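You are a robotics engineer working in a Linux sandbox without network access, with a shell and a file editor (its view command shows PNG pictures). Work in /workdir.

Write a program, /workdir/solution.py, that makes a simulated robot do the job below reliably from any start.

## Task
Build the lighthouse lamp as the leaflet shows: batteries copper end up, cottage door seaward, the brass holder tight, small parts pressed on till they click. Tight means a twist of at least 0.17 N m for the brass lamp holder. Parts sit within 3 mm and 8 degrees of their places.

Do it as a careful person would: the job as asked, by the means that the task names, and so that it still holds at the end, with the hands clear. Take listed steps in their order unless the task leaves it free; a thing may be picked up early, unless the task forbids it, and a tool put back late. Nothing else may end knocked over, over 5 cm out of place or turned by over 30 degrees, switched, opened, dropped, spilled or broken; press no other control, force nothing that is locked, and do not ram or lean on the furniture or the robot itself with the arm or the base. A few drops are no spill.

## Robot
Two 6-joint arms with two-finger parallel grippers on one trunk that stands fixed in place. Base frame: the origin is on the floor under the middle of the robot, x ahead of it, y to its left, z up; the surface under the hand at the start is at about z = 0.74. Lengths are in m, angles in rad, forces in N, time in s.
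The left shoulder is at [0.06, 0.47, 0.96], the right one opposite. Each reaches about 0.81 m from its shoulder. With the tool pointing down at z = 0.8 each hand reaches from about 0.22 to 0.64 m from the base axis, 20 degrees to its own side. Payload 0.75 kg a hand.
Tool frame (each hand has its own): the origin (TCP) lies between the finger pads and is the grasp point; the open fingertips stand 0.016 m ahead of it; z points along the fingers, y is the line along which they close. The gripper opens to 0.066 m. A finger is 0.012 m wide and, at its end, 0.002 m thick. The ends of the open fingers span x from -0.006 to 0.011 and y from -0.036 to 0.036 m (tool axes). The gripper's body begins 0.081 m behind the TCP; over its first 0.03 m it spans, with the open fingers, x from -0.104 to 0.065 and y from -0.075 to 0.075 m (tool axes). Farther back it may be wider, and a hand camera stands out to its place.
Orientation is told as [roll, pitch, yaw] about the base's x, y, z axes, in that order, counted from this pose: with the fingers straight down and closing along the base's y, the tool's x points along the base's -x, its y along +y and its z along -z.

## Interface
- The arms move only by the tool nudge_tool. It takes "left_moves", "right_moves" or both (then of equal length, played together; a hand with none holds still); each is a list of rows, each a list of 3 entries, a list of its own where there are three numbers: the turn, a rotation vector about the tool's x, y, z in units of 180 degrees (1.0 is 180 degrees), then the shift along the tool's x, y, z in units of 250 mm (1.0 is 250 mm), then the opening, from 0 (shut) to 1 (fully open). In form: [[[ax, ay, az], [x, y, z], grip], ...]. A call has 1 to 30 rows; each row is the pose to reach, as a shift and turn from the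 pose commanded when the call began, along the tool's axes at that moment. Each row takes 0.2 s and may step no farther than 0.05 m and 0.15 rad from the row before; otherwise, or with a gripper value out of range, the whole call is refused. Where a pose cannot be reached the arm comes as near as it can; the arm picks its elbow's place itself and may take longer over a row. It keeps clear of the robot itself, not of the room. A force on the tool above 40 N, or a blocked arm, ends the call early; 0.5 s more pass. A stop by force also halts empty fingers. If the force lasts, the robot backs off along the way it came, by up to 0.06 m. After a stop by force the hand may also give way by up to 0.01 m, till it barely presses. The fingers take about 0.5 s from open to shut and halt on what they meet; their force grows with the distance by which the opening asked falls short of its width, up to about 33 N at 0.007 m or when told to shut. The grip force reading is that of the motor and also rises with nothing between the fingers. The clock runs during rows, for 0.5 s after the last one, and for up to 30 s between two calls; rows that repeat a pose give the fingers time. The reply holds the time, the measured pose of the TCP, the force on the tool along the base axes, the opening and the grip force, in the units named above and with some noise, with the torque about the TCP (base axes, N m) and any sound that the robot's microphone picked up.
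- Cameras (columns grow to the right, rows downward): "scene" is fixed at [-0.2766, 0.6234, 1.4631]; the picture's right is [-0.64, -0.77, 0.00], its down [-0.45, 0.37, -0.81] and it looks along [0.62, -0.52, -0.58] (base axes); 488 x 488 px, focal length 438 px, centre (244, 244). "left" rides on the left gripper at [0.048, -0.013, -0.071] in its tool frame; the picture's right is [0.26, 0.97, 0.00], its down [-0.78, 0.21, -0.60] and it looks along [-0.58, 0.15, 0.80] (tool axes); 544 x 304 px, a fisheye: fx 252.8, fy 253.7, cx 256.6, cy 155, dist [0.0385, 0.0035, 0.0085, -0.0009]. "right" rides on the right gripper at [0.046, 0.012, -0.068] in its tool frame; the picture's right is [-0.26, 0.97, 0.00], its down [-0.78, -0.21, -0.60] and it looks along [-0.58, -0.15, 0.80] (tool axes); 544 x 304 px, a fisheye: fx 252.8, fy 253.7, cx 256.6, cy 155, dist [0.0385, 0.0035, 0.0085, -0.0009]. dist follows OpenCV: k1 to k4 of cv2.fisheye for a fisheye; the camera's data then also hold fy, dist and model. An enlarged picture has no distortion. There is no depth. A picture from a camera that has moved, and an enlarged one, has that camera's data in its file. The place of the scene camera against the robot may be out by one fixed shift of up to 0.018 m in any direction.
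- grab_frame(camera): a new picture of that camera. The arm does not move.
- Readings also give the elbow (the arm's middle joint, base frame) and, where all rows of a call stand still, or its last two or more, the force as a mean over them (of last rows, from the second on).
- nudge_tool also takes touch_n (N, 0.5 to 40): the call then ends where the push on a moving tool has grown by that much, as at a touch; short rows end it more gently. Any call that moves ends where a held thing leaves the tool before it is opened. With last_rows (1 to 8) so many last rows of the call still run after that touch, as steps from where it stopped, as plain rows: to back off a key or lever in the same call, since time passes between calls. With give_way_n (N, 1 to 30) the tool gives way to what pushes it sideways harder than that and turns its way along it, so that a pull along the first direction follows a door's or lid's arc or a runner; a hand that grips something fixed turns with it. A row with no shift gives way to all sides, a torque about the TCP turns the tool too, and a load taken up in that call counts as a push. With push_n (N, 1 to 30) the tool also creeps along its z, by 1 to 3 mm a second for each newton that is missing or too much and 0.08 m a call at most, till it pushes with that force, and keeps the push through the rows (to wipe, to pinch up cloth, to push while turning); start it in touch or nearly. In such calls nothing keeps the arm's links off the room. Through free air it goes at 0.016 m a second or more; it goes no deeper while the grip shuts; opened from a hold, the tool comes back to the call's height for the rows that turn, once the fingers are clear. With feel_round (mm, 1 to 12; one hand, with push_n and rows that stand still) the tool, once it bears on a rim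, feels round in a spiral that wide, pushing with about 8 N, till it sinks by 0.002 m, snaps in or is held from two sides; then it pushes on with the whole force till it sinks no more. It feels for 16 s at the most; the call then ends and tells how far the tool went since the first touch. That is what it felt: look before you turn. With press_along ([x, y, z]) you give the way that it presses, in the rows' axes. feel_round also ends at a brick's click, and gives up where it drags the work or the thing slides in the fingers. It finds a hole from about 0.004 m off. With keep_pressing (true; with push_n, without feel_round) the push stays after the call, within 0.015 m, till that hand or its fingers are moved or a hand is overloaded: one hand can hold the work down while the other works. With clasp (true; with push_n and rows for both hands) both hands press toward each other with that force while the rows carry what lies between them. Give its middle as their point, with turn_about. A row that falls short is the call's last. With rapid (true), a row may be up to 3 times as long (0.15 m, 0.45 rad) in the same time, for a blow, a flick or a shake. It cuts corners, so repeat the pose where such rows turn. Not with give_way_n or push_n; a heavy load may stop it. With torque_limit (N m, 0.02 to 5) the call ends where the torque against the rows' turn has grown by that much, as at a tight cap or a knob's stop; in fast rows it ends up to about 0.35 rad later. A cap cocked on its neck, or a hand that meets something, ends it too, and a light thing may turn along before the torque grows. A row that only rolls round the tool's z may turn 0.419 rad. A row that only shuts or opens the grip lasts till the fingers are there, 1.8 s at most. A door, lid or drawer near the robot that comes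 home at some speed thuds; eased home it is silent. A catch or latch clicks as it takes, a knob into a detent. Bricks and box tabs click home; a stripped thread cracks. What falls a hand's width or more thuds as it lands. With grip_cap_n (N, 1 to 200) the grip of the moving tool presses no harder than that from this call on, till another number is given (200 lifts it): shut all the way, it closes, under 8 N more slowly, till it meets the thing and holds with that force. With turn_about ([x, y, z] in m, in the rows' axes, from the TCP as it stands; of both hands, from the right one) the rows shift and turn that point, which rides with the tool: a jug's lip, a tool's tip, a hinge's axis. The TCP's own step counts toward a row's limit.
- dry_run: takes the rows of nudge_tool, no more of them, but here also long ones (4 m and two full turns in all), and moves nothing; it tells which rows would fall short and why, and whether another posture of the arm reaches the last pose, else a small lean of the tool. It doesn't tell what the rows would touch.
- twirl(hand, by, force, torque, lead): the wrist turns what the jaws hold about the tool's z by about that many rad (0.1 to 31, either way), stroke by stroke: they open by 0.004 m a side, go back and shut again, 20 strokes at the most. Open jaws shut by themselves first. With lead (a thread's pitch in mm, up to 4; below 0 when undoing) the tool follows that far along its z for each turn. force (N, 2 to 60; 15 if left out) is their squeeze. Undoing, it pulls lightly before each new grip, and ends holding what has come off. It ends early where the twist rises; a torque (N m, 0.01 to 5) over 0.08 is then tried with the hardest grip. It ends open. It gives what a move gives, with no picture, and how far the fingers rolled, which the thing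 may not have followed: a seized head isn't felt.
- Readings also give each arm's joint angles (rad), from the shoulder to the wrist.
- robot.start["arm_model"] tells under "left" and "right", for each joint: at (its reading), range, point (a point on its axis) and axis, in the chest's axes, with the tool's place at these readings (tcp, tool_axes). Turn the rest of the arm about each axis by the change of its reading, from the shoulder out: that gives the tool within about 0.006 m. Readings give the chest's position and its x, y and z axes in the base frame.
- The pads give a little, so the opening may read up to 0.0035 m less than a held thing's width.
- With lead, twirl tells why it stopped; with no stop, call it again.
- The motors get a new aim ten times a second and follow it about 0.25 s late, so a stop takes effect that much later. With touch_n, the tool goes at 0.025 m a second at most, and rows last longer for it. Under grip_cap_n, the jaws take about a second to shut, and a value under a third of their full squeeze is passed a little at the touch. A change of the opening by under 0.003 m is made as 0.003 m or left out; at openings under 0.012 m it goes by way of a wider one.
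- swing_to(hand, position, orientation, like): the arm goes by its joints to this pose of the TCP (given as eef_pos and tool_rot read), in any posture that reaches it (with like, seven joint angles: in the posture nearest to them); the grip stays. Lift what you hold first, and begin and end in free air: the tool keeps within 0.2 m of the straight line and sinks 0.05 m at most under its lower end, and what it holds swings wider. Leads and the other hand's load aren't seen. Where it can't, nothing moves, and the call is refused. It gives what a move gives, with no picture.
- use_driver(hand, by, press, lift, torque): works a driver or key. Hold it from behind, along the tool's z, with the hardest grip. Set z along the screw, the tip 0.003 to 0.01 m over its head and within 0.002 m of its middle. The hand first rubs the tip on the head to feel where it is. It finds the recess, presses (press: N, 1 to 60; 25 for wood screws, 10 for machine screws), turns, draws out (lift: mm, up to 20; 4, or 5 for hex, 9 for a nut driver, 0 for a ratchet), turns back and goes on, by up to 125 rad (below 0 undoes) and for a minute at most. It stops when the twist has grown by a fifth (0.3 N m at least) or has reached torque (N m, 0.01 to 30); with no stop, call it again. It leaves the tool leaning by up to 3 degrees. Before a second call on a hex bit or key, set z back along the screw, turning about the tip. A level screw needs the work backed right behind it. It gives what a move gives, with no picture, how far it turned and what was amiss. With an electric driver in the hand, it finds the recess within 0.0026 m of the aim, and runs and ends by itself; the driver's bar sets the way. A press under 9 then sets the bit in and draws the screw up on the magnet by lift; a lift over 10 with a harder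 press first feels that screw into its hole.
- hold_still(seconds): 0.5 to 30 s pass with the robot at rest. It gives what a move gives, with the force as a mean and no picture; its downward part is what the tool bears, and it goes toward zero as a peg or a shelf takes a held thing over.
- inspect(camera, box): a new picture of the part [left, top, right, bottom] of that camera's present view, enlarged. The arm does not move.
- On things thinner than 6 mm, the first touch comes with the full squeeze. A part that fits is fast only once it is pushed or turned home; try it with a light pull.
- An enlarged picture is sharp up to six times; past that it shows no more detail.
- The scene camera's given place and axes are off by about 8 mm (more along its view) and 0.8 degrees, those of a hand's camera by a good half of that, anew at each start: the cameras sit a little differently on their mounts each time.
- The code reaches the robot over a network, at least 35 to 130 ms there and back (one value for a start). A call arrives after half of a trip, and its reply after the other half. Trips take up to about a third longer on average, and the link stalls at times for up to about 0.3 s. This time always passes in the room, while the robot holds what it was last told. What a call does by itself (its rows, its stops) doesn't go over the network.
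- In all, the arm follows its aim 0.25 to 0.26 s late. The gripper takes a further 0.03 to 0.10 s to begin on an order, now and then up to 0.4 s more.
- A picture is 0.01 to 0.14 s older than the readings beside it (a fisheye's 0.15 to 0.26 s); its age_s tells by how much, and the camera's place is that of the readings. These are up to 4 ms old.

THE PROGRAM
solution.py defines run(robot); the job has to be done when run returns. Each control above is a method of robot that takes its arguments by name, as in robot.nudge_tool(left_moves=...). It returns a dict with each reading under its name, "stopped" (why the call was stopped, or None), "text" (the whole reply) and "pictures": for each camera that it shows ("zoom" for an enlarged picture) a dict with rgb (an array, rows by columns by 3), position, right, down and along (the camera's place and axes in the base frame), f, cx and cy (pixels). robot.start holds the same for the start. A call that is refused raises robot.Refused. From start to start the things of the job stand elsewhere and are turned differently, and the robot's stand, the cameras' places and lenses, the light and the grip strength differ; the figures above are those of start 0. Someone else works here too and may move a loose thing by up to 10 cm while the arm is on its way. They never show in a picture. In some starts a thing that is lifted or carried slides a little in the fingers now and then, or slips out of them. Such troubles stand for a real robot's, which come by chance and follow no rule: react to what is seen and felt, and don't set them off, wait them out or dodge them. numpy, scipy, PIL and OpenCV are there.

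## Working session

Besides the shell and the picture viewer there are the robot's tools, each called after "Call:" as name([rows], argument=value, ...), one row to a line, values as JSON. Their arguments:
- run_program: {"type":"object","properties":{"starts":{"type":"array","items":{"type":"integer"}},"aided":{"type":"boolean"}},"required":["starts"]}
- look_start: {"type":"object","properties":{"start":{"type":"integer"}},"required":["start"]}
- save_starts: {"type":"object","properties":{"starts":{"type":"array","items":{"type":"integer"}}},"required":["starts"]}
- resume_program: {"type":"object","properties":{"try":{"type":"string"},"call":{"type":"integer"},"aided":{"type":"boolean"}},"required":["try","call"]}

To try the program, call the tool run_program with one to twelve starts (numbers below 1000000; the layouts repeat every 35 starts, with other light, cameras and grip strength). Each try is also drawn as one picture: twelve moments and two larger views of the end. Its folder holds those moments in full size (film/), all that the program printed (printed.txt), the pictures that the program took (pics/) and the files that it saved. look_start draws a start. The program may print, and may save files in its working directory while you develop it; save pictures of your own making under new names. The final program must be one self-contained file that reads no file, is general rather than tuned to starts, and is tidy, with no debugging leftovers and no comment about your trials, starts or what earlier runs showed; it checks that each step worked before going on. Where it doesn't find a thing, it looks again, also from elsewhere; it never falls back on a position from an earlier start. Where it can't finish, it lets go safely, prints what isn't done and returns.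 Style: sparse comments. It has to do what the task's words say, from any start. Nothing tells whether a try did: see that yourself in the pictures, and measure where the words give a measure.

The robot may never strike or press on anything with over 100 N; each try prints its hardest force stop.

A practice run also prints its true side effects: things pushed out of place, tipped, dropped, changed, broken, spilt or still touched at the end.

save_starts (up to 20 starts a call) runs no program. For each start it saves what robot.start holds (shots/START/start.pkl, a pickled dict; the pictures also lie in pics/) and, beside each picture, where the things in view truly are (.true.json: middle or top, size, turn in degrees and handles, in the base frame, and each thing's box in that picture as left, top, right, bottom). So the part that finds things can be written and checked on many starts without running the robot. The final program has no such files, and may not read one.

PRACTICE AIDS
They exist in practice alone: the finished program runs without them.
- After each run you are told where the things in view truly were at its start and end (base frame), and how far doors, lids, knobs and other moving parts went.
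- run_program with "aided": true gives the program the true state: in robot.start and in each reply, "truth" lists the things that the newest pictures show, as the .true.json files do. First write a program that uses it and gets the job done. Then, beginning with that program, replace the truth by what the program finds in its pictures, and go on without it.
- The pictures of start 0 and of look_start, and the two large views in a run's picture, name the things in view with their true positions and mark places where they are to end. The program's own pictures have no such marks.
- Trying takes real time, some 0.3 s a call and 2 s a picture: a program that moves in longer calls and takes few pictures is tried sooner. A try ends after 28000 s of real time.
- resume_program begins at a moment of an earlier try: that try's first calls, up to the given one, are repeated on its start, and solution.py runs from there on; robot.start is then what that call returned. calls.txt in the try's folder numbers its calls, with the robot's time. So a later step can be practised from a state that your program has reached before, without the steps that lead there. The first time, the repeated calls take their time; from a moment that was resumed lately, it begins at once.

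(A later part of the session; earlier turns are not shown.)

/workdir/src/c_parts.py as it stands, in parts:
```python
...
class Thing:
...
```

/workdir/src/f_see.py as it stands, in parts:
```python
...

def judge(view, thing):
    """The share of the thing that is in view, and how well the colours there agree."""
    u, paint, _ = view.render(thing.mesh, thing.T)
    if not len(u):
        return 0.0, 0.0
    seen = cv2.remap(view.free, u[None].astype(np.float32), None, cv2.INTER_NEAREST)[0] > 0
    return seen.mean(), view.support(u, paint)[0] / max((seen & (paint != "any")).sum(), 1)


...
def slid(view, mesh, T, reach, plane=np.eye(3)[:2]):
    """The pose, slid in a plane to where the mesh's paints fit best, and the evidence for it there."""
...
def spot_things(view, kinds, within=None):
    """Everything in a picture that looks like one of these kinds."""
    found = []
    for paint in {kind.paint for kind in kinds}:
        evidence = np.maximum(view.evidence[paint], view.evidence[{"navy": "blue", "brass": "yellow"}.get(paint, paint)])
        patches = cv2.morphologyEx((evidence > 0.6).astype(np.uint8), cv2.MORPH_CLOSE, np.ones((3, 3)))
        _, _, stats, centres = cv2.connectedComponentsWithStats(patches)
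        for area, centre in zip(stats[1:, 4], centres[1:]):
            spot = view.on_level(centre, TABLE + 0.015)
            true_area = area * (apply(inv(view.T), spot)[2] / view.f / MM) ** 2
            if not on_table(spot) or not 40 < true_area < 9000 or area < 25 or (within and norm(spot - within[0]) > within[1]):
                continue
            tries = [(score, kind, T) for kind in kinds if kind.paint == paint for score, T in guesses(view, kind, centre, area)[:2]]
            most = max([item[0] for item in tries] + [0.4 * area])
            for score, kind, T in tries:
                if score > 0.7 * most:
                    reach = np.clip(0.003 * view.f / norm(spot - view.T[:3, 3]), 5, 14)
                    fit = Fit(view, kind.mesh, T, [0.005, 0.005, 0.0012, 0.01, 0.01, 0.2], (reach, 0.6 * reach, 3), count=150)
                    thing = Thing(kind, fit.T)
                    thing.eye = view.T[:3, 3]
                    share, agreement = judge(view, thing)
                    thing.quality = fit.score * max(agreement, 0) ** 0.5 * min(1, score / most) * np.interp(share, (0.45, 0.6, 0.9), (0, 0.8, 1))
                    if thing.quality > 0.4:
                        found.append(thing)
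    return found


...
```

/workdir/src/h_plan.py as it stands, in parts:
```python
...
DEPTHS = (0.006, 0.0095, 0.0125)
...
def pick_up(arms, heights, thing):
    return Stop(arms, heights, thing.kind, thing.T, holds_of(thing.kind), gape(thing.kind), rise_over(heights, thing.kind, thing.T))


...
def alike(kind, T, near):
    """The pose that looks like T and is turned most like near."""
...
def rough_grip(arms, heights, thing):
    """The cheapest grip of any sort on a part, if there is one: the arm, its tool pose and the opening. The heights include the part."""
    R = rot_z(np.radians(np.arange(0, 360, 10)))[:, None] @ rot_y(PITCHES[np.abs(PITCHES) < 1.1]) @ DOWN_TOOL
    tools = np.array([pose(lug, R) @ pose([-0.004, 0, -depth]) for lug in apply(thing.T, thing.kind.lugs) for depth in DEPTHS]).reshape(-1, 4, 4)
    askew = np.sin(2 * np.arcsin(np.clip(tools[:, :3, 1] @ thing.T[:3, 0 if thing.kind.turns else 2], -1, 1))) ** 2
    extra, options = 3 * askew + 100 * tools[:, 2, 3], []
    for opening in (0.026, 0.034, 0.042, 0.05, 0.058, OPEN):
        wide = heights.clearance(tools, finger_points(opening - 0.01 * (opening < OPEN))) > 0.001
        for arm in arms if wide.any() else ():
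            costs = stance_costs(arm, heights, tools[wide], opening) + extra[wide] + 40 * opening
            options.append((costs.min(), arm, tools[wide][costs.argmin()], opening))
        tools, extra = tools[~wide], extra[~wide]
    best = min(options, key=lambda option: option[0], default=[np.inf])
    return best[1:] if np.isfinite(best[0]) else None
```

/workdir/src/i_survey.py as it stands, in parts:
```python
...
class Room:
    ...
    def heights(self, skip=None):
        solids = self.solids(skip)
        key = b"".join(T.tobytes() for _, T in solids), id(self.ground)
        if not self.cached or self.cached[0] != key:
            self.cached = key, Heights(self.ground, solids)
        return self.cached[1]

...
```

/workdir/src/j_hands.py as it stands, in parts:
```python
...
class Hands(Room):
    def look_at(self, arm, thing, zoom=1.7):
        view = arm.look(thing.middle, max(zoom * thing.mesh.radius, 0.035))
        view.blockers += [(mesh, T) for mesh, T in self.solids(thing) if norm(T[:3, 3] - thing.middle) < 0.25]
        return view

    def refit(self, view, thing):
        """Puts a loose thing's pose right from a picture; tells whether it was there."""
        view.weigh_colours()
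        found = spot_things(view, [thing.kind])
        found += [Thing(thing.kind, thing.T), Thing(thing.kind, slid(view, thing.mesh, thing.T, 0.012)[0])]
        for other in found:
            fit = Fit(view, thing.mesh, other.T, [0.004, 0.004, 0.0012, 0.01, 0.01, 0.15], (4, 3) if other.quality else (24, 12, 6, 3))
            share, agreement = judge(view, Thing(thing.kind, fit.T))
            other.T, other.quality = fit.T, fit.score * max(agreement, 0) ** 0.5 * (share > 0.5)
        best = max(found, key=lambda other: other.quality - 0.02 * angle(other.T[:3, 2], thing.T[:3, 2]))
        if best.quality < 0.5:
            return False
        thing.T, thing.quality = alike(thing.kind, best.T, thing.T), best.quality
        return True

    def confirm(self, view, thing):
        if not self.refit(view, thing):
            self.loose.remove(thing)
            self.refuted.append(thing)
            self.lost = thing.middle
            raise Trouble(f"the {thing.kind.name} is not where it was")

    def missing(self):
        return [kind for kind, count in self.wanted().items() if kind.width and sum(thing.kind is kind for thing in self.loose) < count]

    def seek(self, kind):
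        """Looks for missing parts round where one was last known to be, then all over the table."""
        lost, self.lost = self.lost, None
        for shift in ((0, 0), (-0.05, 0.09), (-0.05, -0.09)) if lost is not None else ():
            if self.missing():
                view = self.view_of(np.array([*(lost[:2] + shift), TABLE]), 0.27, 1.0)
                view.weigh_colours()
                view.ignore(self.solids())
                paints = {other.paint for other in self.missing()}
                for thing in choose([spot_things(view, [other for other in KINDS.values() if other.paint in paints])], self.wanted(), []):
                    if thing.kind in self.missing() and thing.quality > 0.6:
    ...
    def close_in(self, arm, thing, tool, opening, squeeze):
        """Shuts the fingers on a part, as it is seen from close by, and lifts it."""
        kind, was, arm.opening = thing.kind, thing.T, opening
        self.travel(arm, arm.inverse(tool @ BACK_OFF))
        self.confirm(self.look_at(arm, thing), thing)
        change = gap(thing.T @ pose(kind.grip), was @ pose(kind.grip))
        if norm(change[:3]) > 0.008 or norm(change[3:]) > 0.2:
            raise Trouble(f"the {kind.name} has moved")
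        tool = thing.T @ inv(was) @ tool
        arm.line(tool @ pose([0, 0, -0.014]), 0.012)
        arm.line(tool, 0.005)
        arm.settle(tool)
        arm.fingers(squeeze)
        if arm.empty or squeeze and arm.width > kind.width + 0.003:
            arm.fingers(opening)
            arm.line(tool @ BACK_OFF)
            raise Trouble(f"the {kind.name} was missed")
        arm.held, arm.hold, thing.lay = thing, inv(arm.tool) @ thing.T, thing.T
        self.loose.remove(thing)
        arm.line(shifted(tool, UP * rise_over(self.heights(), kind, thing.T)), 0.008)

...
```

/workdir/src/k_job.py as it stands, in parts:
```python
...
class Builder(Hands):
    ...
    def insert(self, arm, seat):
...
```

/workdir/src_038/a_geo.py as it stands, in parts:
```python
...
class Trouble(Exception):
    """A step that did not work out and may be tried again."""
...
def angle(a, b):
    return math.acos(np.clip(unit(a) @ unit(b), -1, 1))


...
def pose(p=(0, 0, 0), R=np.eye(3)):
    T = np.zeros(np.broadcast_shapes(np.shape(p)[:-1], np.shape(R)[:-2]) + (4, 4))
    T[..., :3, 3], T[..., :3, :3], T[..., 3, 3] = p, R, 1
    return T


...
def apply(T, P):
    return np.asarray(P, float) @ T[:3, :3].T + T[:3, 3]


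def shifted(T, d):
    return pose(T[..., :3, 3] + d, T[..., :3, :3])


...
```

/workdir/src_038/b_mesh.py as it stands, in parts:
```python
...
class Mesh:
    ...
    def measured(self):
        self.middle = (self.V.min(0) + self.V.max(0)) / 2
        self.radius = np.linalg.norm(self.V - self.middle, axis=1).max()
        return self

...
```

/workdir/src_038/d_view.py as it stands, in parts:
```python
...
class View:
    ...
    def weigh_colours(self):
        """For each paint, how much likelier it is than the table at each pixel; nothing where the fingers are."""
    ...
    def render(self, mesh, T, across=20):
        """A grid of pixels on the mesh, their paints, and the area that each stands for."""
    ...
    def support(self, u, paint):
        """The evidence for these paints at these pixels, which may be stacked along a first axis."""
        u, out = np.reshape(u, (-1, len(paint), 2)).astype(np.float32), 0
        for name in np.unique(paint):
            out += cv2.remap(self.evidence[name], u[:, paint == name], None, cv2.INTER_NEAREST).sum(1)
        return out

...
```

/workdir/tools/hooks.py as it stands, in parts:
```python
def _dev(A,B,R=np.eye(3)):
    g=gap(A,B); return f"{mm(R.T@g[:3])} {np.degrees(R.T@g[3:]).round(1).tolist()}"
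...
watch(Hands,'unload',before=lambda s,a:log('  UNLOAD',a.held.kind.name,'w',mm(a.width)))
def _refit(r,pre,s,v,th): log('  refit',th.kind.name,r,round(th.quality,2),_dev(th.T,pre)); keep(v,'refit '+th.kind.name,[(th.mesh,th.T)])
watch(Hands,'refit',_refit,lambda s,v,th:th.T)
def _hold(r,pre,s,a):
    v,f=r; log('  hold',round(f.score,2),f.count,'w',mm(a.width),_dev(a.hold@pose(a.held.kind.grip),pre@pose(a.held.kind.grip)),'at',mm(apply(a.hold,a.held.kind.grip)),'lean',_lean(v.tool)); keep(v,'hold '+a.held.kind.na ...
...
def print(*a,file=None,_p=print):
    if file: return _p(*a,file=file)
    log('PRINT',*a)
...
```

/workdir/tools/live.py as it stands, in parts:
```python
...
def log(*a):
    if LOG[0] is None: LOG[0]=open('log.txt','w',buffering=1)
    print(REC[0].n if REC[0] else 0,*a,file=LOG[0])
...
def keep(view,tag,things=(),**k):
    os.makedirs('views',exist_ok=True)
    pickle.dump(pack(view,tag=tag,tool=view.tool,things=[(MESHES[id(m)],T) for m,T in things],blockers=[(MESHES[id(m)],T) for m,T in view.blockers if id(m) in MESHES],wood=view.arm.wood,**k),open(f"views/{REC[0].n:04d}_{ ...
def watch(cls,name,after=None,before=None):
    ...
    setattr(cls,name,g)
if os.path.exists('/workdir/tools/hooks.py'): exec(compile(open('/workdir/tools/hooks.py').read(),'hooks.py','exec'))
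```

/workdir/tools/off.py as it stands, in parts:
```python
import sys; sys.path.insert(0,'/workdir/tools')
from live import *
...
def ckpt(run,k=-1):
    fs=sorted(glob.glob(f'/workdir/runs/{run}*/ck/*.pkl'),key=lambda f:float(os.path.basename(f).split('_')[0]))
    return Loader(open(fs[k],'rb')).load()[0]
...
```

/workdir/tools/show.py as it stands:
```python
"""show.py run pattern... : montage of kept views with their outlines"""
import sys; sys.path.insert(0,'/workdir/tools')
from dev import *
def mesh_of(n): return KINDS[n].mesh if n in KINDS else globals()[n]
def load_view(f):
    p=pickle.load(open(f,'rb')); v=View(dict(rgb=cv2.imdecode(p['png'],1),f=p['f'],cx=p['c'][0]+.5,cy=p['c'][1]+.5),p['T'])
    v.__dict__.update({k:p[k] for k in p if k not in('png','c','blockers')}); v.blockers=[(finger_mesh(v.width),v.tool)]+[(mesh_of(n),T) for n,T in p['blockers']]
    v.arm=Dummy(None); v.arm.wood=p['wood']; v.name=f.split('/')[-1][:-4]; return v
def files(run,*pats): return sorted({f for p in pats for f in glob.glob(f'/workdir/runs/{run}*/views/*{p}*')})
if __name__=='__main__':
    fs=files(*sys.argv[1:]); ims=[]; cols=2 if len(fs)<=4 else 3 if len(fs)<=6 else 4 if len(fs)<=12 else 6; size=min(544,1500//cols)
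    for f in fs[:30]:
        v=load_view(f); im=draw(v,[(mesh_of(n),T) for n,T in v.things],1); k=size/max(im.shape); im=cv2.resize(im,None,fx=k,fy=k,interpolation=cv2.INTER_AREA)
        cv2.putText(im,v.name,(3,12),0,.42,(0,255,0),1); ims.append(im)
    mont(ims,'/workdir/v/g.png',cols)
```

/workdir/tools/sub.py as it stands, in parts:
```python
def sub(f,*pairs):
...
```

```bash
cd /workdir && cat > /tmp/e3.py <<'E'
import sys; sys.path.insert(0,'/workdir/tools')
from sub import sub
sub('f_see.py','''def judge(view, thing):''','''def grounded(mesh, T):
    """The pose, set on the table if it is about that high."""
    low = apply(T, mesh.V)[:, 2].min() - TABLE
    return shifted(T, -UP * low * (low < 0.005))


def judge(view, thing):''',
'''                    if thing.quality > 0.4:
''','''                    thing.T = grounded(kind.mesh, fit.T)
                    if thing.quality > 0.4:
''')
sub('h_plan.py',
'''    tools = np.array([pose(lug, R) @ pose([-0.004, 0, -depth]) for lug in apply(thing.T, thing.kind.lugs) for depth in DEPTHS]).reshape(-1, 4, 4)
''','''    offsets = [(0, depth) for depth in DEPTHS] + [(0.002, DEPTHS[-1])]
    tools = np.array([pose(lug + UP * up, R) @ pose([-0.004, 0, -depth])
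                      for lug in apply(thing.T, thing.kind.lugs) for up, depth in offsets]).reshape(-1, 4, 4)
''')
sub('j_hands.py',
('    def refit(','    def missing'),
'''    def confirm(self, view, thing):
        """Puts a loose thing's pose right from a picture, and gives it as measured."""
        view.weigh_colours()
        found = spot_things(view, [thing.kind])
        found += [Thing(thing.kind, thing.T), Thing(thing.kind, slid(view, thing.mesh, thing.T, 0.012)[0])]
        for other in found:
            fit = Fit(view, thing.mesh, other.T, [0.004, 0.004, 0.0012, 0.01, 0.01, 0.15], (8, 4, 3) if other.quality else (24, 12, 6, 3))
            share, agreement = judge(view, Thing(thing.kind, fit.T))
            other.T, other.quality = fit.T, fit.score * max(agreement, 0) ** 0.5 * (share > 0.5)
        best = max(found, key=lambda other: other.quality - 0.02 * angle(other.T[:3, 2], thing.T[:3, 2]))
        if best.quality < 0.5:
            self.loose.remove(thing)
            self.refuted.append(thing)
            self.lost = thing.middle
            raise Trouble(f"the {thing.kind.name} is not where it was")
        T = alike(thing.kind, best.T, thing.T)
        thing.T, thing.quality = grounded(thing.mesh, T), best.quality
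        return T

''',
'''        self.confirm(self.look_at(arm, thing), thing)
        change = gap(thing.T @ pose(kind.grip), was @ pose(kind.grip))
''','''        T = self.confirm(self.look_at(arm, thing), thing)
        change = gap(T @ pose(kind.grip), was @ pose(kind.grip))
''',
'tool = thing.T @ inv(was) @ tool','tool = T @ inv(was) @ tool',
'thing, inv(arm.tool) @ thing.T, thing.T\n','thing, inv(arm.tool) @ T, thing.T\n')
sub('/workdir/tools/hooks.py',
("def _refit(","def _hold"),
'''def _refit(r,pre,s,v,th): log('  refit',th.kind.name,round(th.quality,2),_dev(r,pre))
watch(Hands,'confirm',_refit,lambda s,v,th:(keep(v,'refit '+th.kind.name,[(th.mesh,th.T)]),th.T)[1])
''')
E
python3 /tmp/e3.py; python3 - <<'E'
import sys; sys.path.insert(0,'/workdir/tools')
from off import *
LOG[0]=sys.stdout
for s in (2,8):
  for k in (0,5):
    job=ckpt(f'040_start{s}',k); th=[t for t in job.loose if t.kind.name=='finial'][0]; th.T=grounded(th.mesh,th.T)
    print(s,pick_up(job.arms,job.heights(th),th).costs.min(1)); rough_grip(job.arms,job.heights(),th)
E
python3 tools/show.py 040_start7 0921 0930 0931 0932 0933; ls runs/040_start7/views | grep -i glass
```

```text
2 [inf inf]
0 HAUL finial [633.0, 31.0, 747.0] 90 ('left', 'lean', 45, 'closing', array([0.  , 0.99, 0.14]), 'at', [1.0, -0.0, 13.0], 0.034) 0.3s
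2 [inf inf]
0 HAUL finial [633.0, 31.0, 747.0] 90 ('left', 'lean', 45, 'closing', array([0.  , 0.99, 0.14]), 'at', [1.0, -0.0, 13.0], 0.034) 0.3s
8 [inf inf]
0 HAUL finial [635.0, -107.0, 747.0] 90 ('right', 'lean', -30, 'closing', array([0.  , 0.04, 1.  ]), 'at', [1.0, 2.0, 10.0], 0.042) 0.3s
8 [inf inf]
0 HAUL finial [635.0, -107.0, 747.0] 90 ('right', 'lean', -30, 'closing', array([0.  , 0.04, 1.  ]), 'at', [1.0, 2.0, 10.0], 0.042) 0.3s
0921_refitglass.pkl
0932_refitglass.pkl
0940_holdglass.pkl
0942_holdglass.pkl
0946_holdglass.pkl
0955_holdglass.pkl
0958_seatedglass.pkl
```

View /workdir/v/g.png

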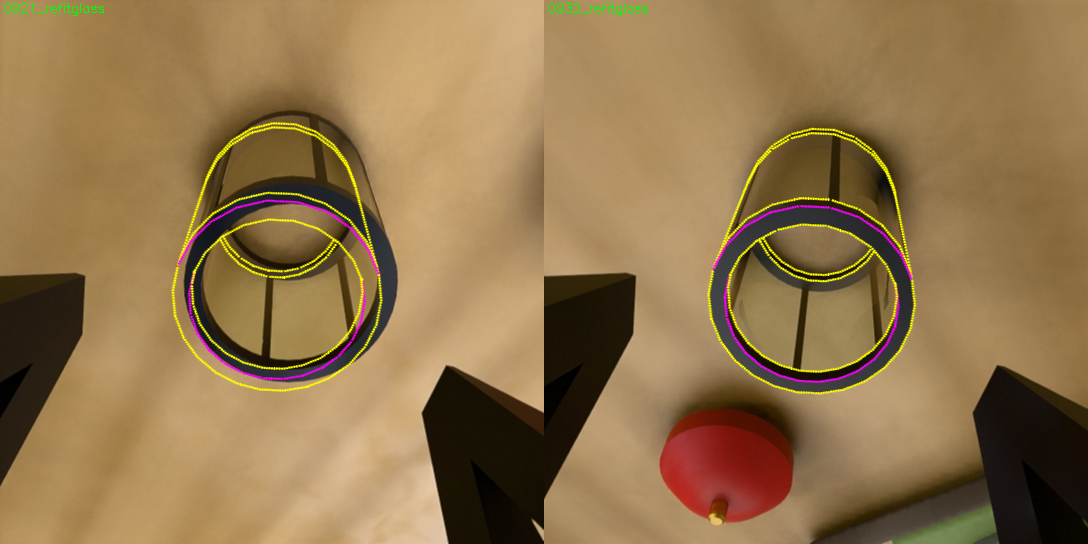

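```bash
cd /workdir && cat > /tmp/g.py <<'E'
import sys; sys.path.insert(0,'/workdir/tools')
from show import *
import builtins; print=builtins.print
for f in files('0[34]','refitglass'):
    v=load_view(f); v.weigh_colours(); k=KINDS['glass']; T=v.things[0][1]
    out=[]
    for T0 in (T,slid(v,k.mesh,T,0.012)[0]):
        fit=Fit(v,k.mesh,T0,[0.004,0.004,0.0012,0.01,0.01,0.15],(24,12,6,3)); u,p,_=v.render(k.mesh,fit.T,40)
        out.append((round(fit.score,2),mm(gap(fit.T,T)[:3]),{n:round(float(v.support(u[p==n],p[p==n])[0]/(p==n).sum()),2) for n in ('black','glass')}))
    print(f.split('/')[3],v.name[:4],out)
E
python3 /tmp/g.py; cat runs/038*/log.txt runs/040*/log.txt | grep FOUND | grep -o "[a-z]*\( [0-9][0-9]\)\?:0\.[0-7][0-9]" | sort | tr '\n' ' '; echo;  cat runs/038*/log.txt runs/040*/log.txt | grep "refit" | grep -o "refit [a-z]*\( [0-9][0-9]\)\? True 0\.[0-7][0-9]" | cut -c7- | sed 's/ True /:/' | sort | tr '\n' ' '
```

```text
battery:0.63 battery:0.73 battery:0.78 battery:0.79 bulb:0.76 bulb:0.77 finial:0.65 finial:0.78 gallery:0.79 glass:0.58 glass:0.64 glass:0.65 glass:0.68 glass:0.69 glass:0.69 glass:0.69 glass:0.70 glass:0.70 glass:0.73 glass:0.78 ring 55:0.79 
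battery:0.73 battery:0.75 battery:0.78 boat:0.76 bulb:0.75 finial:0.58 finial:0.72 glass:0.52 glass:0.55 glass:0.58 glass:0.73 glass:0.75 roof:0.69 roof:0.71 Traceback (most recent call last):
  File "/tmp/g.py", line 9, in <module>
    out.append((round(fit.score,2),mm(gap(fit.T,T)[:3]),{n:round(float(v.support(u[p==n],p[p==n])[0]/(p==n).sum()),2) for n in ('black','glass')}))
                                   ^^
NameError: name 'mm' is not defined. Did you mean: 'MM'?
```

```bash
cd /workdir && sed -i 's/^import builtins; print=builtins.print/mm=lambda v:np.round(np.asarray(v)*1e3,1).tolist()/' /tmp/g.py && python3 /tmp/g.py | cut -c1-220
```

```text
035_start5 0744 [(0.96, [-0.0, -0.0, -0.0], {'black': 0.87, 'glass': 0.23}), (0.96, [-0.0, -0.0, -0.0], {'black': 0.87, 'glass': 0.23})]
038_start4 0730 [(0.97, [0.0, -0.0, -0.0], {'black': 0.93, 'glass': 0.79}), (0.97, [0.0, -0.0, -0.0], {'black': 0.93, 'glass': 0.79})]
038_start6 0718 [(0.98, [-0.0, -0.0, -0.0], {'black': 0.35, 'glass': 0.27}), (0.98, [-0.0, -0.0, -0.0], {'black': 0.35, 'glass': 0.27})]
040_start2 0713 [(0.98, [0.1, -0.0, 0.0], {'black': 0.86, 'glass': 0.47}), (0.98, [0.1, -0.0, 0.0], {'black': 0.86, 'glass': 0.47})]
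040_start7 0921 [(0.95, [-1.1, -3.7, 0.7], {'black': 0.73, 'glass': -0.07}), (0.95, [-1.1, -3.8, 0.8], {'black': 0.77, 'glass': -0.07})]
040_start7 0932 [(0.97, [0.0, -0.0, 0.0], {'black': 0.7, 'glass': 0.17}), (0.97, [0.0, -0.0, 0.0], {'black': 0.7, 'glass': 0.17})]
040_start8 0757 [(0.97, [0.0, 0.0, 0.0], {'black': 0.83, 'glass': 0.44}), (0.97, [0.0, 0.0, 0.0], {'black': 0.83, 'glass': 0.44})]
040_start8 0778 [(0.94, [-0.0, -0.0, -0.0], {'black': 0.67, 'glass': 0.15}), (0.94, [-0.0, -0.0, -0.0], {'black': 0.67, 'glass': 0.15})]
```

```bash
cd /workdir; ls; wc -l src/*.py; ls runs | tail -20
```

```text
exp
pics
runs
shots
solution.py
src
src_038
start0
tools
v
  110 src/a_geo.py
   99 src/b_mesh.py
  171 src/c_parts.py
  178 src/d_view.py
  218 src/e_arm.py
   99 src/f_see.py
  103 src/g_room.py
  151 src/h_plan.py
  207 src/i_survey.py
  208 src/j_hands.py
  333 src/k_job.py
 1877 total
037_start2
037_start3
037_start4
037_start6
037_start7
037_start8
037_start9
038_start0
038_start1
038_start2
038_start3
038_start4
038_start6
038_start7
038_start8
039_start3
040_start1
040_start2
040_start7
040_start8
```

```bash
cd /workdir; cat src/k_job.py
```

```text
# ---------------------------------------------------------------- the job

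TIGHT = 0.17


def slanted(tool, foot, way, slant, along, up):
    """The tool's pose when the part in it leans toward a level direction about its foot, and is shifted that way and up."""
    return pose(foot + way * along + UP * up, rot(np.cross(UP, way) * slant)) @ shifted(tool, -foot)


def levelled(T, nominal):
    """The nominal pose with the place and the turn about the vertical that T has."""
    return pose([*T[:2, 3], nominal[2, 3]], rot_z(yaw_of(T)))


class Builder(Hands):
    def clicked(self):
        return [sound for sound in self.sounds if sound in ("snap", "click", "pop")][-1:] in (["snap"], ["click"])

    def carrier(self, seat):
        return next((other for other in self.built if other.kind.name == seat.on), None)

    def goal(self, seat):
        under = self.carrier(seat)
        return self.built[under].T @ inv(under.T) @ seat.T if under else self.base @ seat.T

    def shift_base(self, T):
        change = levelled(T, self.base) @ inv(self.base)
        self.base = change @ self.base
        for thing in self.built.values():
            thing.T = change @ thing.T

    def track_base(self, view, spread, reaches, rough=None):
        """Fits the base with all that is built on it to a picture."""
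        lamp = Mesh.joined([(BASE, np.eye(4))] + [(thing.mesh, inv(self.base) @ thing.T) for thing in self.built.values()])
        view.blockers = view.blockers[:1] + [(thing.mesh, thing.T) for thing in [view.arm.held, *self.loose] if thing]
        fit = Fit(view, lamp, self.base if rough is None else rough, [spread, spread, 0.0004, 0.002, 0.002, 2 * spread], reaches)
        if fit.score > 0.6 and fit.count > 50:
            self.shift_base(fit.T)
        return fit

    def check_base(self):
        """Looks at the lamp with a free camera, and finds it anew if it has been moved."""
        for distance in (0.25, 0.32):
            view = self.view_of(self.base[:3, 3] + UP * 0.03, distance, 0.2)
            if self.track_base(view, 0.004, (12, 6, 3, 3)).score > 0.6:
                return
            view.weigh_colours()
            evidence, T = spot_base(view)
            if evidence > 200 and self.track_base(view, 0.02, (24, 16, 10, 6, 3, 3), T).score > 0.6:
                return
        raise Trouble("the base is not to be seen")

    def fetch(self, seat):
        """Gets a part for this seat into a hand that can bring it there."""
        self.seek(seat.kind)
        goal = self.goal(seat)
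        thing = min((thing for thing in self.loose if thing.kind is seat.kind), key=lambda thing: norm(thing.middle - goal[:3, 3]))
        for _ in range(8):
            if not thing.ends_known:
                self.tell_ends(thing)
            leg = plan(self.arms, self.heights(thing), thing, goal, lambda: self.free_spots(seat.kind))
            if leg is None:
                self.make_way(thing, goal)
                continue
            arm, tool, halt = leg
            self.pick(arm, thing, tool)
            if halt is None:
                return arm
            self.set_down(arm, self.bring(arm, halt.T)[0], halt.settled.T)
        raise Trouble(f"the {seat.kind.name} does not come into a good grip")

    def make_way(self, thing, goal):
        """Hauls a part that no proper grip brings to its goal, or else what is nearest to the part or the goal."""
        def distance(other):
            return min(norm((other.middle - point)[:2]) for point in (thing.middle, goal[:3, 3]))

        if not any(self.haul(other) for other in sorted(self.loose, key=distance) if not other.hauled and distance(other) < 0.2):
            self.loose.remove(thing)
            self.refuted.append(thing)
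            raise Trouble(f"the {thing.kind.name} cannot be brought to its place")

    def clear_ahead(self):
        """Moves out the parts that the growing lamp would put out of reach."""
        for k, seat in enumerate(SEATS):
            lamp = [(other.kind.mesh, self.base @ other.T) for other in SEATS[:k] if other not in self.built]
            for thing in [thing for thing in self.loose if thing.kind is seat.kind and not thing.hauled]:
                if lamp and norm(thing.middle - self.base[:3, 3]) < 0.3:
                    now, later = (pick_up(self.arms, Heights(self.ground, self.solids(thing) + more), thing).costs.min() for more in ([], lamp))
                    if later > min(now + 1.5, 20):
                        self.haul(thing)

    def take_aim(self, arm, seat, tool):
        """Measures the held part and what is to carry it in one picture; gives the tool's pose for the seat."""
        view, _ = self.check_hold(arm)
        self.track_base(view, 0.001, (12, 6, 3, 3))
        under = self.carrier(seat)
        if under:
            thing = self.built[under]
            view.blockers += [(other.mesh, other.T) for other in self.built.values() if other is not thing]
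            fit = Fit(view, thing.mesh, thing.T, [0.0007, 0.0007, 0.0004, 0.003, 0.003, 0.01], (8, 4, 3))
            if fit.score > 0.55 and fit.count > 40:
                thing.T = levelled(fit.T, thing.T)
        return self.tool_for(arm, self.goal(seat), tool)

    def slides(self, arm, seat, tool):
        """The level directions in which a slanted part may be slid into its fit, the roomiest first."""
        goal, size = self.goal(seat), seat.kind.size
        ways = rot_z(np.arange(8) * math.pi / 4)[:, 0]
        if seat.kind.turns:
            ways = np.array([goal[:3, :3] @ unit([i / size[0], j / size[1], 0]) for i in (1, -1) for j in (1, -1)])
        tools = np.array([slanted(tool, goal[:3, 3], way, seat.slant, -0.003, seat.entry) for way in ways])
        top = seat.kind.mesh.V[seat.kind.mesh.V[:, 2] > 0.6 * size[2]]
        costs = stance_costs(arm, self.heights(), tools, seat.kind.width, 0.01, False)
        costs += 0.01 / np.maximum(self.heights().clearance(tools, apply(arm.hold, top)), 0.001)
        return ways[np.argsort(costs)[:np.isfinite(costs).sum()]]

    def enter(self, arm, seat, tool, attempt):
        """One try at starting the part into its fit. A slanted part dips its low edge in and is slid up against it."""
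        foot = self.goal(seat)[:3, 3]
        ways = self.slides(arm, seat, tool)[:4] if seat.slant else []
        if len(ways):
            way, dip = ways[attempt % len(ways)], abs(seat.slant) * seat.kind.size[0]
            for _ in range(3):
                hover = slanted(tool, foot, way, seat.slant, -0.0025, seat.entry + dip + 0.002)
                arm.line(hover, 0.004)
                if norm((arm.tool - hover)[:2, 3]) < 0.0012:
                    break
            steps = ((1, -2.5, 1.5), (1, -2.5, 0), (1, -2, -0.5), (1, -1, -0.7), (1, 0, -0.9), (1, 1, -1.1), (1, 2, -1.3), (1, 2.5, -1.6),
                     (1, 2.5, -2), (0.9, 1.5, -2.5), (0.6, 1, -3), (0.3, 0.5, -3.5), (0, 0, -4))
            path = [slanted(tool, foot, way, seat.slant * part, along * MM, seat.entry + up * MM) for part, along, up in steps]
            arm.follow(arm.inverse(np.array(path)), force=1.5)
        else:
            aim = shifted(tool, rot_z(2.4 * attempt)[0] * 0.0005 * math.sqrt(attempt))
            for up in (0.003, 0.0025, 0.002, 0.0015):
                arm.line(shifted(aim, UP * (seat.entry + up)), 0.004)
                if norm((arm.tool - aim)[:2, 3]) < 0.0008:
                    break
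            arm.sink(shifted(aim, UP * (seat.entry - 0.004)), 0.0013)
        return arm.tool[2, 3] - tool[2, 3] < seat.entry - (0.001 if seat.crown else 0.0022)

    def push_home(self, arm, seat, tool):
        """Lowers a part that is in its fit and presses it; tells whether it is down."""
        def height():
            return arm.tool[2, 3] - tool[2, 3]

        if seat.slant:
            tool = pose([*arm.tool[:2, 3], tool[2, 3]], tool[:3, :3])
        stalls = 0
        while height() > 0.0045 and stalls < 3:
            before = height()
            if stalls:
                arm.sink(shifted(tool, UP * (before - 0.005)), 0.0006 + 0.0006 * stalls)
            else:
                arm.line(shifted(tool, UP * (before - 0.005)), 0.002, force=1.5)
            stalls += before - height() < 0.002
        for force in (4, 8, 12):
            arm.press(shifted(tool, UP * height()), force)
            if self.clicked() or height() < (0.001 if force > 4 and not seat.crown else -0.002):
                break
        arm.press(arm.tool, 1)
        self.check_hold(arm)
        return self.clicked() or arm.held.T[2, 3] - self.goal(seat)[2, 3] < (0.0045 if seat.crown else 0.0022)

    def insert(self, arm, seat):
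        tool, rise = self.bring(arm, self.goal(seat))
        fit = self.track_base(arm.look(self.base[:3, 3], 1.0), 0.004, (16, 8, 4, 3))
        if fit.score < 0.5 and fit.count > 25:
            raise Trouble("the base is not where it was")
        tool = self.tool_for(arm, self.goal(seat), tool)
        self.sounds.clear()
        if rise > seat.entry + 0.03:
            arm.line(shifted(tool, UP * (rise - 0.006)), 0.006)
        for attempt in range(8):
            arm.line(shifted(tool, UP * (seat.entry + 0.012)), 0.012)
            tool = self.take_aim(arm, seat, tool)
            if self.enter(arm, seat, tool, attempt) and self.push_home(arm, seat, tool):
                return self.leave(arm, seat, rise)
        raise Trouble(f"the {seat.kind.name} does not go in")

    def leave(self, arm, seat, rise):
        tool = arm.tool
        self.built[seat] = thing = self.let_go(arm)
        view = self.look_at(arm, thing)
        fit = Fit(view, thing.mesh, thing.T, [0.002] * 3 + [0.02] * 3, (16, 8, 4, 3))
        thing.T = levelled(alike(thing.kind, fit.T, self.goal(seat)), self.goal(seat))
        arm.line(shifted(tool, UP * rise), 0.015)
        return view, fit

    def stance_over(self, thing, point, opening):
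        """The arm and tool pose with the fingertips at a point of a part, as upright as can be and with their edges level."""
        turns = np.radians(np.arange(0, 360, 15))
        leans = np.array([rot_about(0, side) @ rot_y(ahead) for side in np.radians(np.arange(-50, 51, 5)) for ahead in (-0.2, -0.1, 0, 0.1, 0.2)])
        tools = pose(point, rot_z(turns)[:, None] @ leans @ DOWN_TOOL).reshape(-1, 4, 4) @ pose([-0.004, 0, -0.0161])
        costs = np.array([stance_costs(arm, self.heights(thing), tools, opening, 0.025, False) for arm in self.arms]) + 20 * tools[:, 2, 0] ** 2
        if not np.isfinite(costs.min()):
            raise Trouble(f"the top of the {thing.kind.name} is out of reach")
        k, best = np.unravel_index(costs.argmin(), costs.shape)
        return self.arms[k], tools[best]

    def press_top(self, seat):
        """Presses a part that stands on its peg home with the fingertips."""
        thing, (opening, height) = self.built[seat], np.array(seat.crown) * MM
        arm, tool = self.stance_over(thing, apply(thing.T, UP * height), opening)
        arm.opening = 0.03
        self.travel(arm, arm.inverse(shifted(tool, UP * 0.025)))
        fit = Fit(self.look_at(arm, thing), thing.mesh, shifted(thing.T, UP * 0.002), [0.001, 0.001, 0.002, 0.01, 0.01, 0.01], (24, 12, 6, 3))
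        if fit.score < 0.55:
            self.lost = self.built.pop(seat).middle
            raise Trouble(f"the {seat.kind.name} is not on its peg")
        tool = shifted(tool, (fit.T[:3, 3] - thing.T[:3, 3]) * (1, 1, 0) + UP * 0.002)
        arm.fingers(opening)
        arm.line(shifted(tool, UP * 0.009), 0.006)
        arm.settle(shifted(tool, UP * 0.008))
        arm.line(shifted(tool, -UP * 0.001), 0.0015, force=1.5)
        for force in (6, 10, 14, 18, 22, 26, 30, 34, 46):
            off = arm.tool[:3, 3] - tool[:3, 3]
            if self.clicked() or norm(off[:2]) > 0.005 or not arm.press(shifted(tool, UP * off[2]), force):
                break
        arm.sync()
        arm.press(arm.tool, 1)
        arm.line(shifted(tool, UP * 0.025), 0.008, learn=False)
        if not self.clicked():
            raise Trouble(f"the {seat.kind.name} has not clicked")

    def stroke_on(self, thing):
        """The arm, its first tool pose and the angle of the best stroke for turning a part clockwise."""
        holds = holds_of(thing.kind)[2::3]
        tools = spins_of(thing.kind, thing.T) @ inv(holds)[:, None]
        costs = np.array([stance_costs(arm, self.heights(thing), tools, slack(thing.kind), 0.025, False) for arm in self.arms])
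        steps = np.arange(3, 19)
        means = np.array([np.mean([np.roll(costs, k, 2) for k in range(count + 1)], 0) + 16 / count for count in steps])
        if not np.isfinite(means.min()):
            raise Trouble(f"the {thing.kind.name} cannot be turned")
        count, k, hold, first = np.unravel_index(means.argmin(), means.shape)
        return self.arms[k], tools[hold, first], math.radians(10 * steps[count])

    def twist(self, arm, thing, tool, reach):
        """Turns the gripped part in short steps till it is tight; gives the highest twist met.
        The twist is the lesser of what the motors read and what the wrist's lag tells."""
        gripped, foot = arm.tool, thing.T[:3, 3]
        first, hold = pose(gripped[:3, 3] - foot, tool[:3, :3]), inv(gripped) @ thing.T
        turned, calm, strained, peak, narrowest = 0.0, 1.0, 0.0, 0.0, arm.width
        while turned < reach - 0.01 and peak < TIGHT + 0.08 and strained < 0.4 and arm.width > thing.kind.width - 0.004:
            step = min(0.3 if calm >= 1 else 0.09, reach - turned)
            axis = foot + ((arm.tool @ hold)[:3, 3] - foot) * (0.5, 0.5, 0.9)
            path = pose(axis, rot_z(-turned - np.linspace(0, step, 4)[1:])) @ first
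            arm.follow(arm.inverse(path), force=2)
            twist = min(arm.reply[arm.hand + "_wrist_torque"][2], gap(arm.tool, path[-1])[5] * STIFFNESS[5] / first[2, 2] ** 2)
            turned, peak, narrowest = turned + step, max(peak, twist), min(narrowest, arm.width)
            calm = 0.0 if twist > 0.09 or arm.width > narrowest + 0.0005 else calm + step
            strained += min(step, 0.09) * (twist > TIGHT)
        return peak, turned

    def tighten(self, seat):
        """Screws the holder down stroke by stroke, taking a new grip in between."""
        thing = self.built[seat]
        arm, tool, reach = self.stroke_on(thing)
        hold, arm.opening, stalls = inv(thing.T) @ tool, slack(thing.kind), 0
        self.travel(arm, arm.inverse(shifted(tool, UP * 0.025)))
        self.locate(arm, seat)
        arm.line(thing.T @ hold, 0.006)
        for _ in range(math.ceil(7 * 2 * math.pi / reach)):
            self.locate(arm, seat)
            arm.settle(thing.T @ hold)
            arm.fingers(0)
            peak, turned = self.twist(arm, thing, thing.T @ hold, reach)
            arm.fingers(slack(thing.kind))
            stalls += peak > 0.12
            if peak > TIGHT + 0.04 or stalls > 5:
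                break
            arm.follow(arm.inverse(thing.T @ spin(-np.linspace(turned, 0, math.ceil(turned / 0.13) + 2)[1:]) @ hold), learn=False)
        arm.line(shifted(arm.tool, UP * 0.025), 0.008)
        self.locate(arm, seat)
        if peak <= TIGHT + 0.04:
            raise Trouble("the holder is not tight")

    def locate(self, arm, seat):
        """Measures anew where a part stands on its peg or rod."""
        thing = self.built[seat]
        fit = Fit(self.look_at(arm, thing), thing.mesh, thing.T, [0.002, 0.002, 0.002, 0.01, 0.01, 0.01], (24, 12, 6, 3))
        if fit.score < 0.55:
            self.lost = self.built.pop(seat).middle
            raise Trouble(f"the {seat.kind.name} is not in its place")
        thing.T = pose(fit.T[:3, 3], thing.T[:3, :3])

    def fill(self, seat):
        if seat not in self.built:
            self.insert(self.fetch(seat), seat)
        if seat.crown and not self.clicked():
            self.press_top(seat)
        if seat.kind.name == "holder":
            self.tighten(seat)

    def recover(self):
        self.free_hands()
        if self.base is not None:
            self.check_base()

    def persist(self, tries, step, *arguments):
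        """Does a step, and again with emptied hands if it goes wrong; tells whether it was done."""
        for attempt in range(tries):
            try:
                if attempt:
                    self.recover()
                step(*arguments)
                return True
            except Trouble as trouble:
                print(f"Setback: {trouble}.")
        return False

    def withdraw(self):
        self.free_hands()
        for arm in self.arms:
            self.park(arm)

    def build(self):
        """Does the job; gives the seats that are not done."""
        if self.base is None and not self.persist(3, self.survey):
            return SEATS
        for k, seat in enumerate(SEATS):
            if seat not in self.built:
                self.persist(3, self.clear_ahead)
                if not self.persist(12, self.fill, seat):
                    return SEATS[k:]
        return []


def run(robot):
    builder = Builder(robot)
    undone = builder.build()
    builder.persist(4, builder.withdraw)
    print("Not done: " + ", ".join(seat.kind.name for seat in undone) + "." if undone else "The lamp is built.")
```

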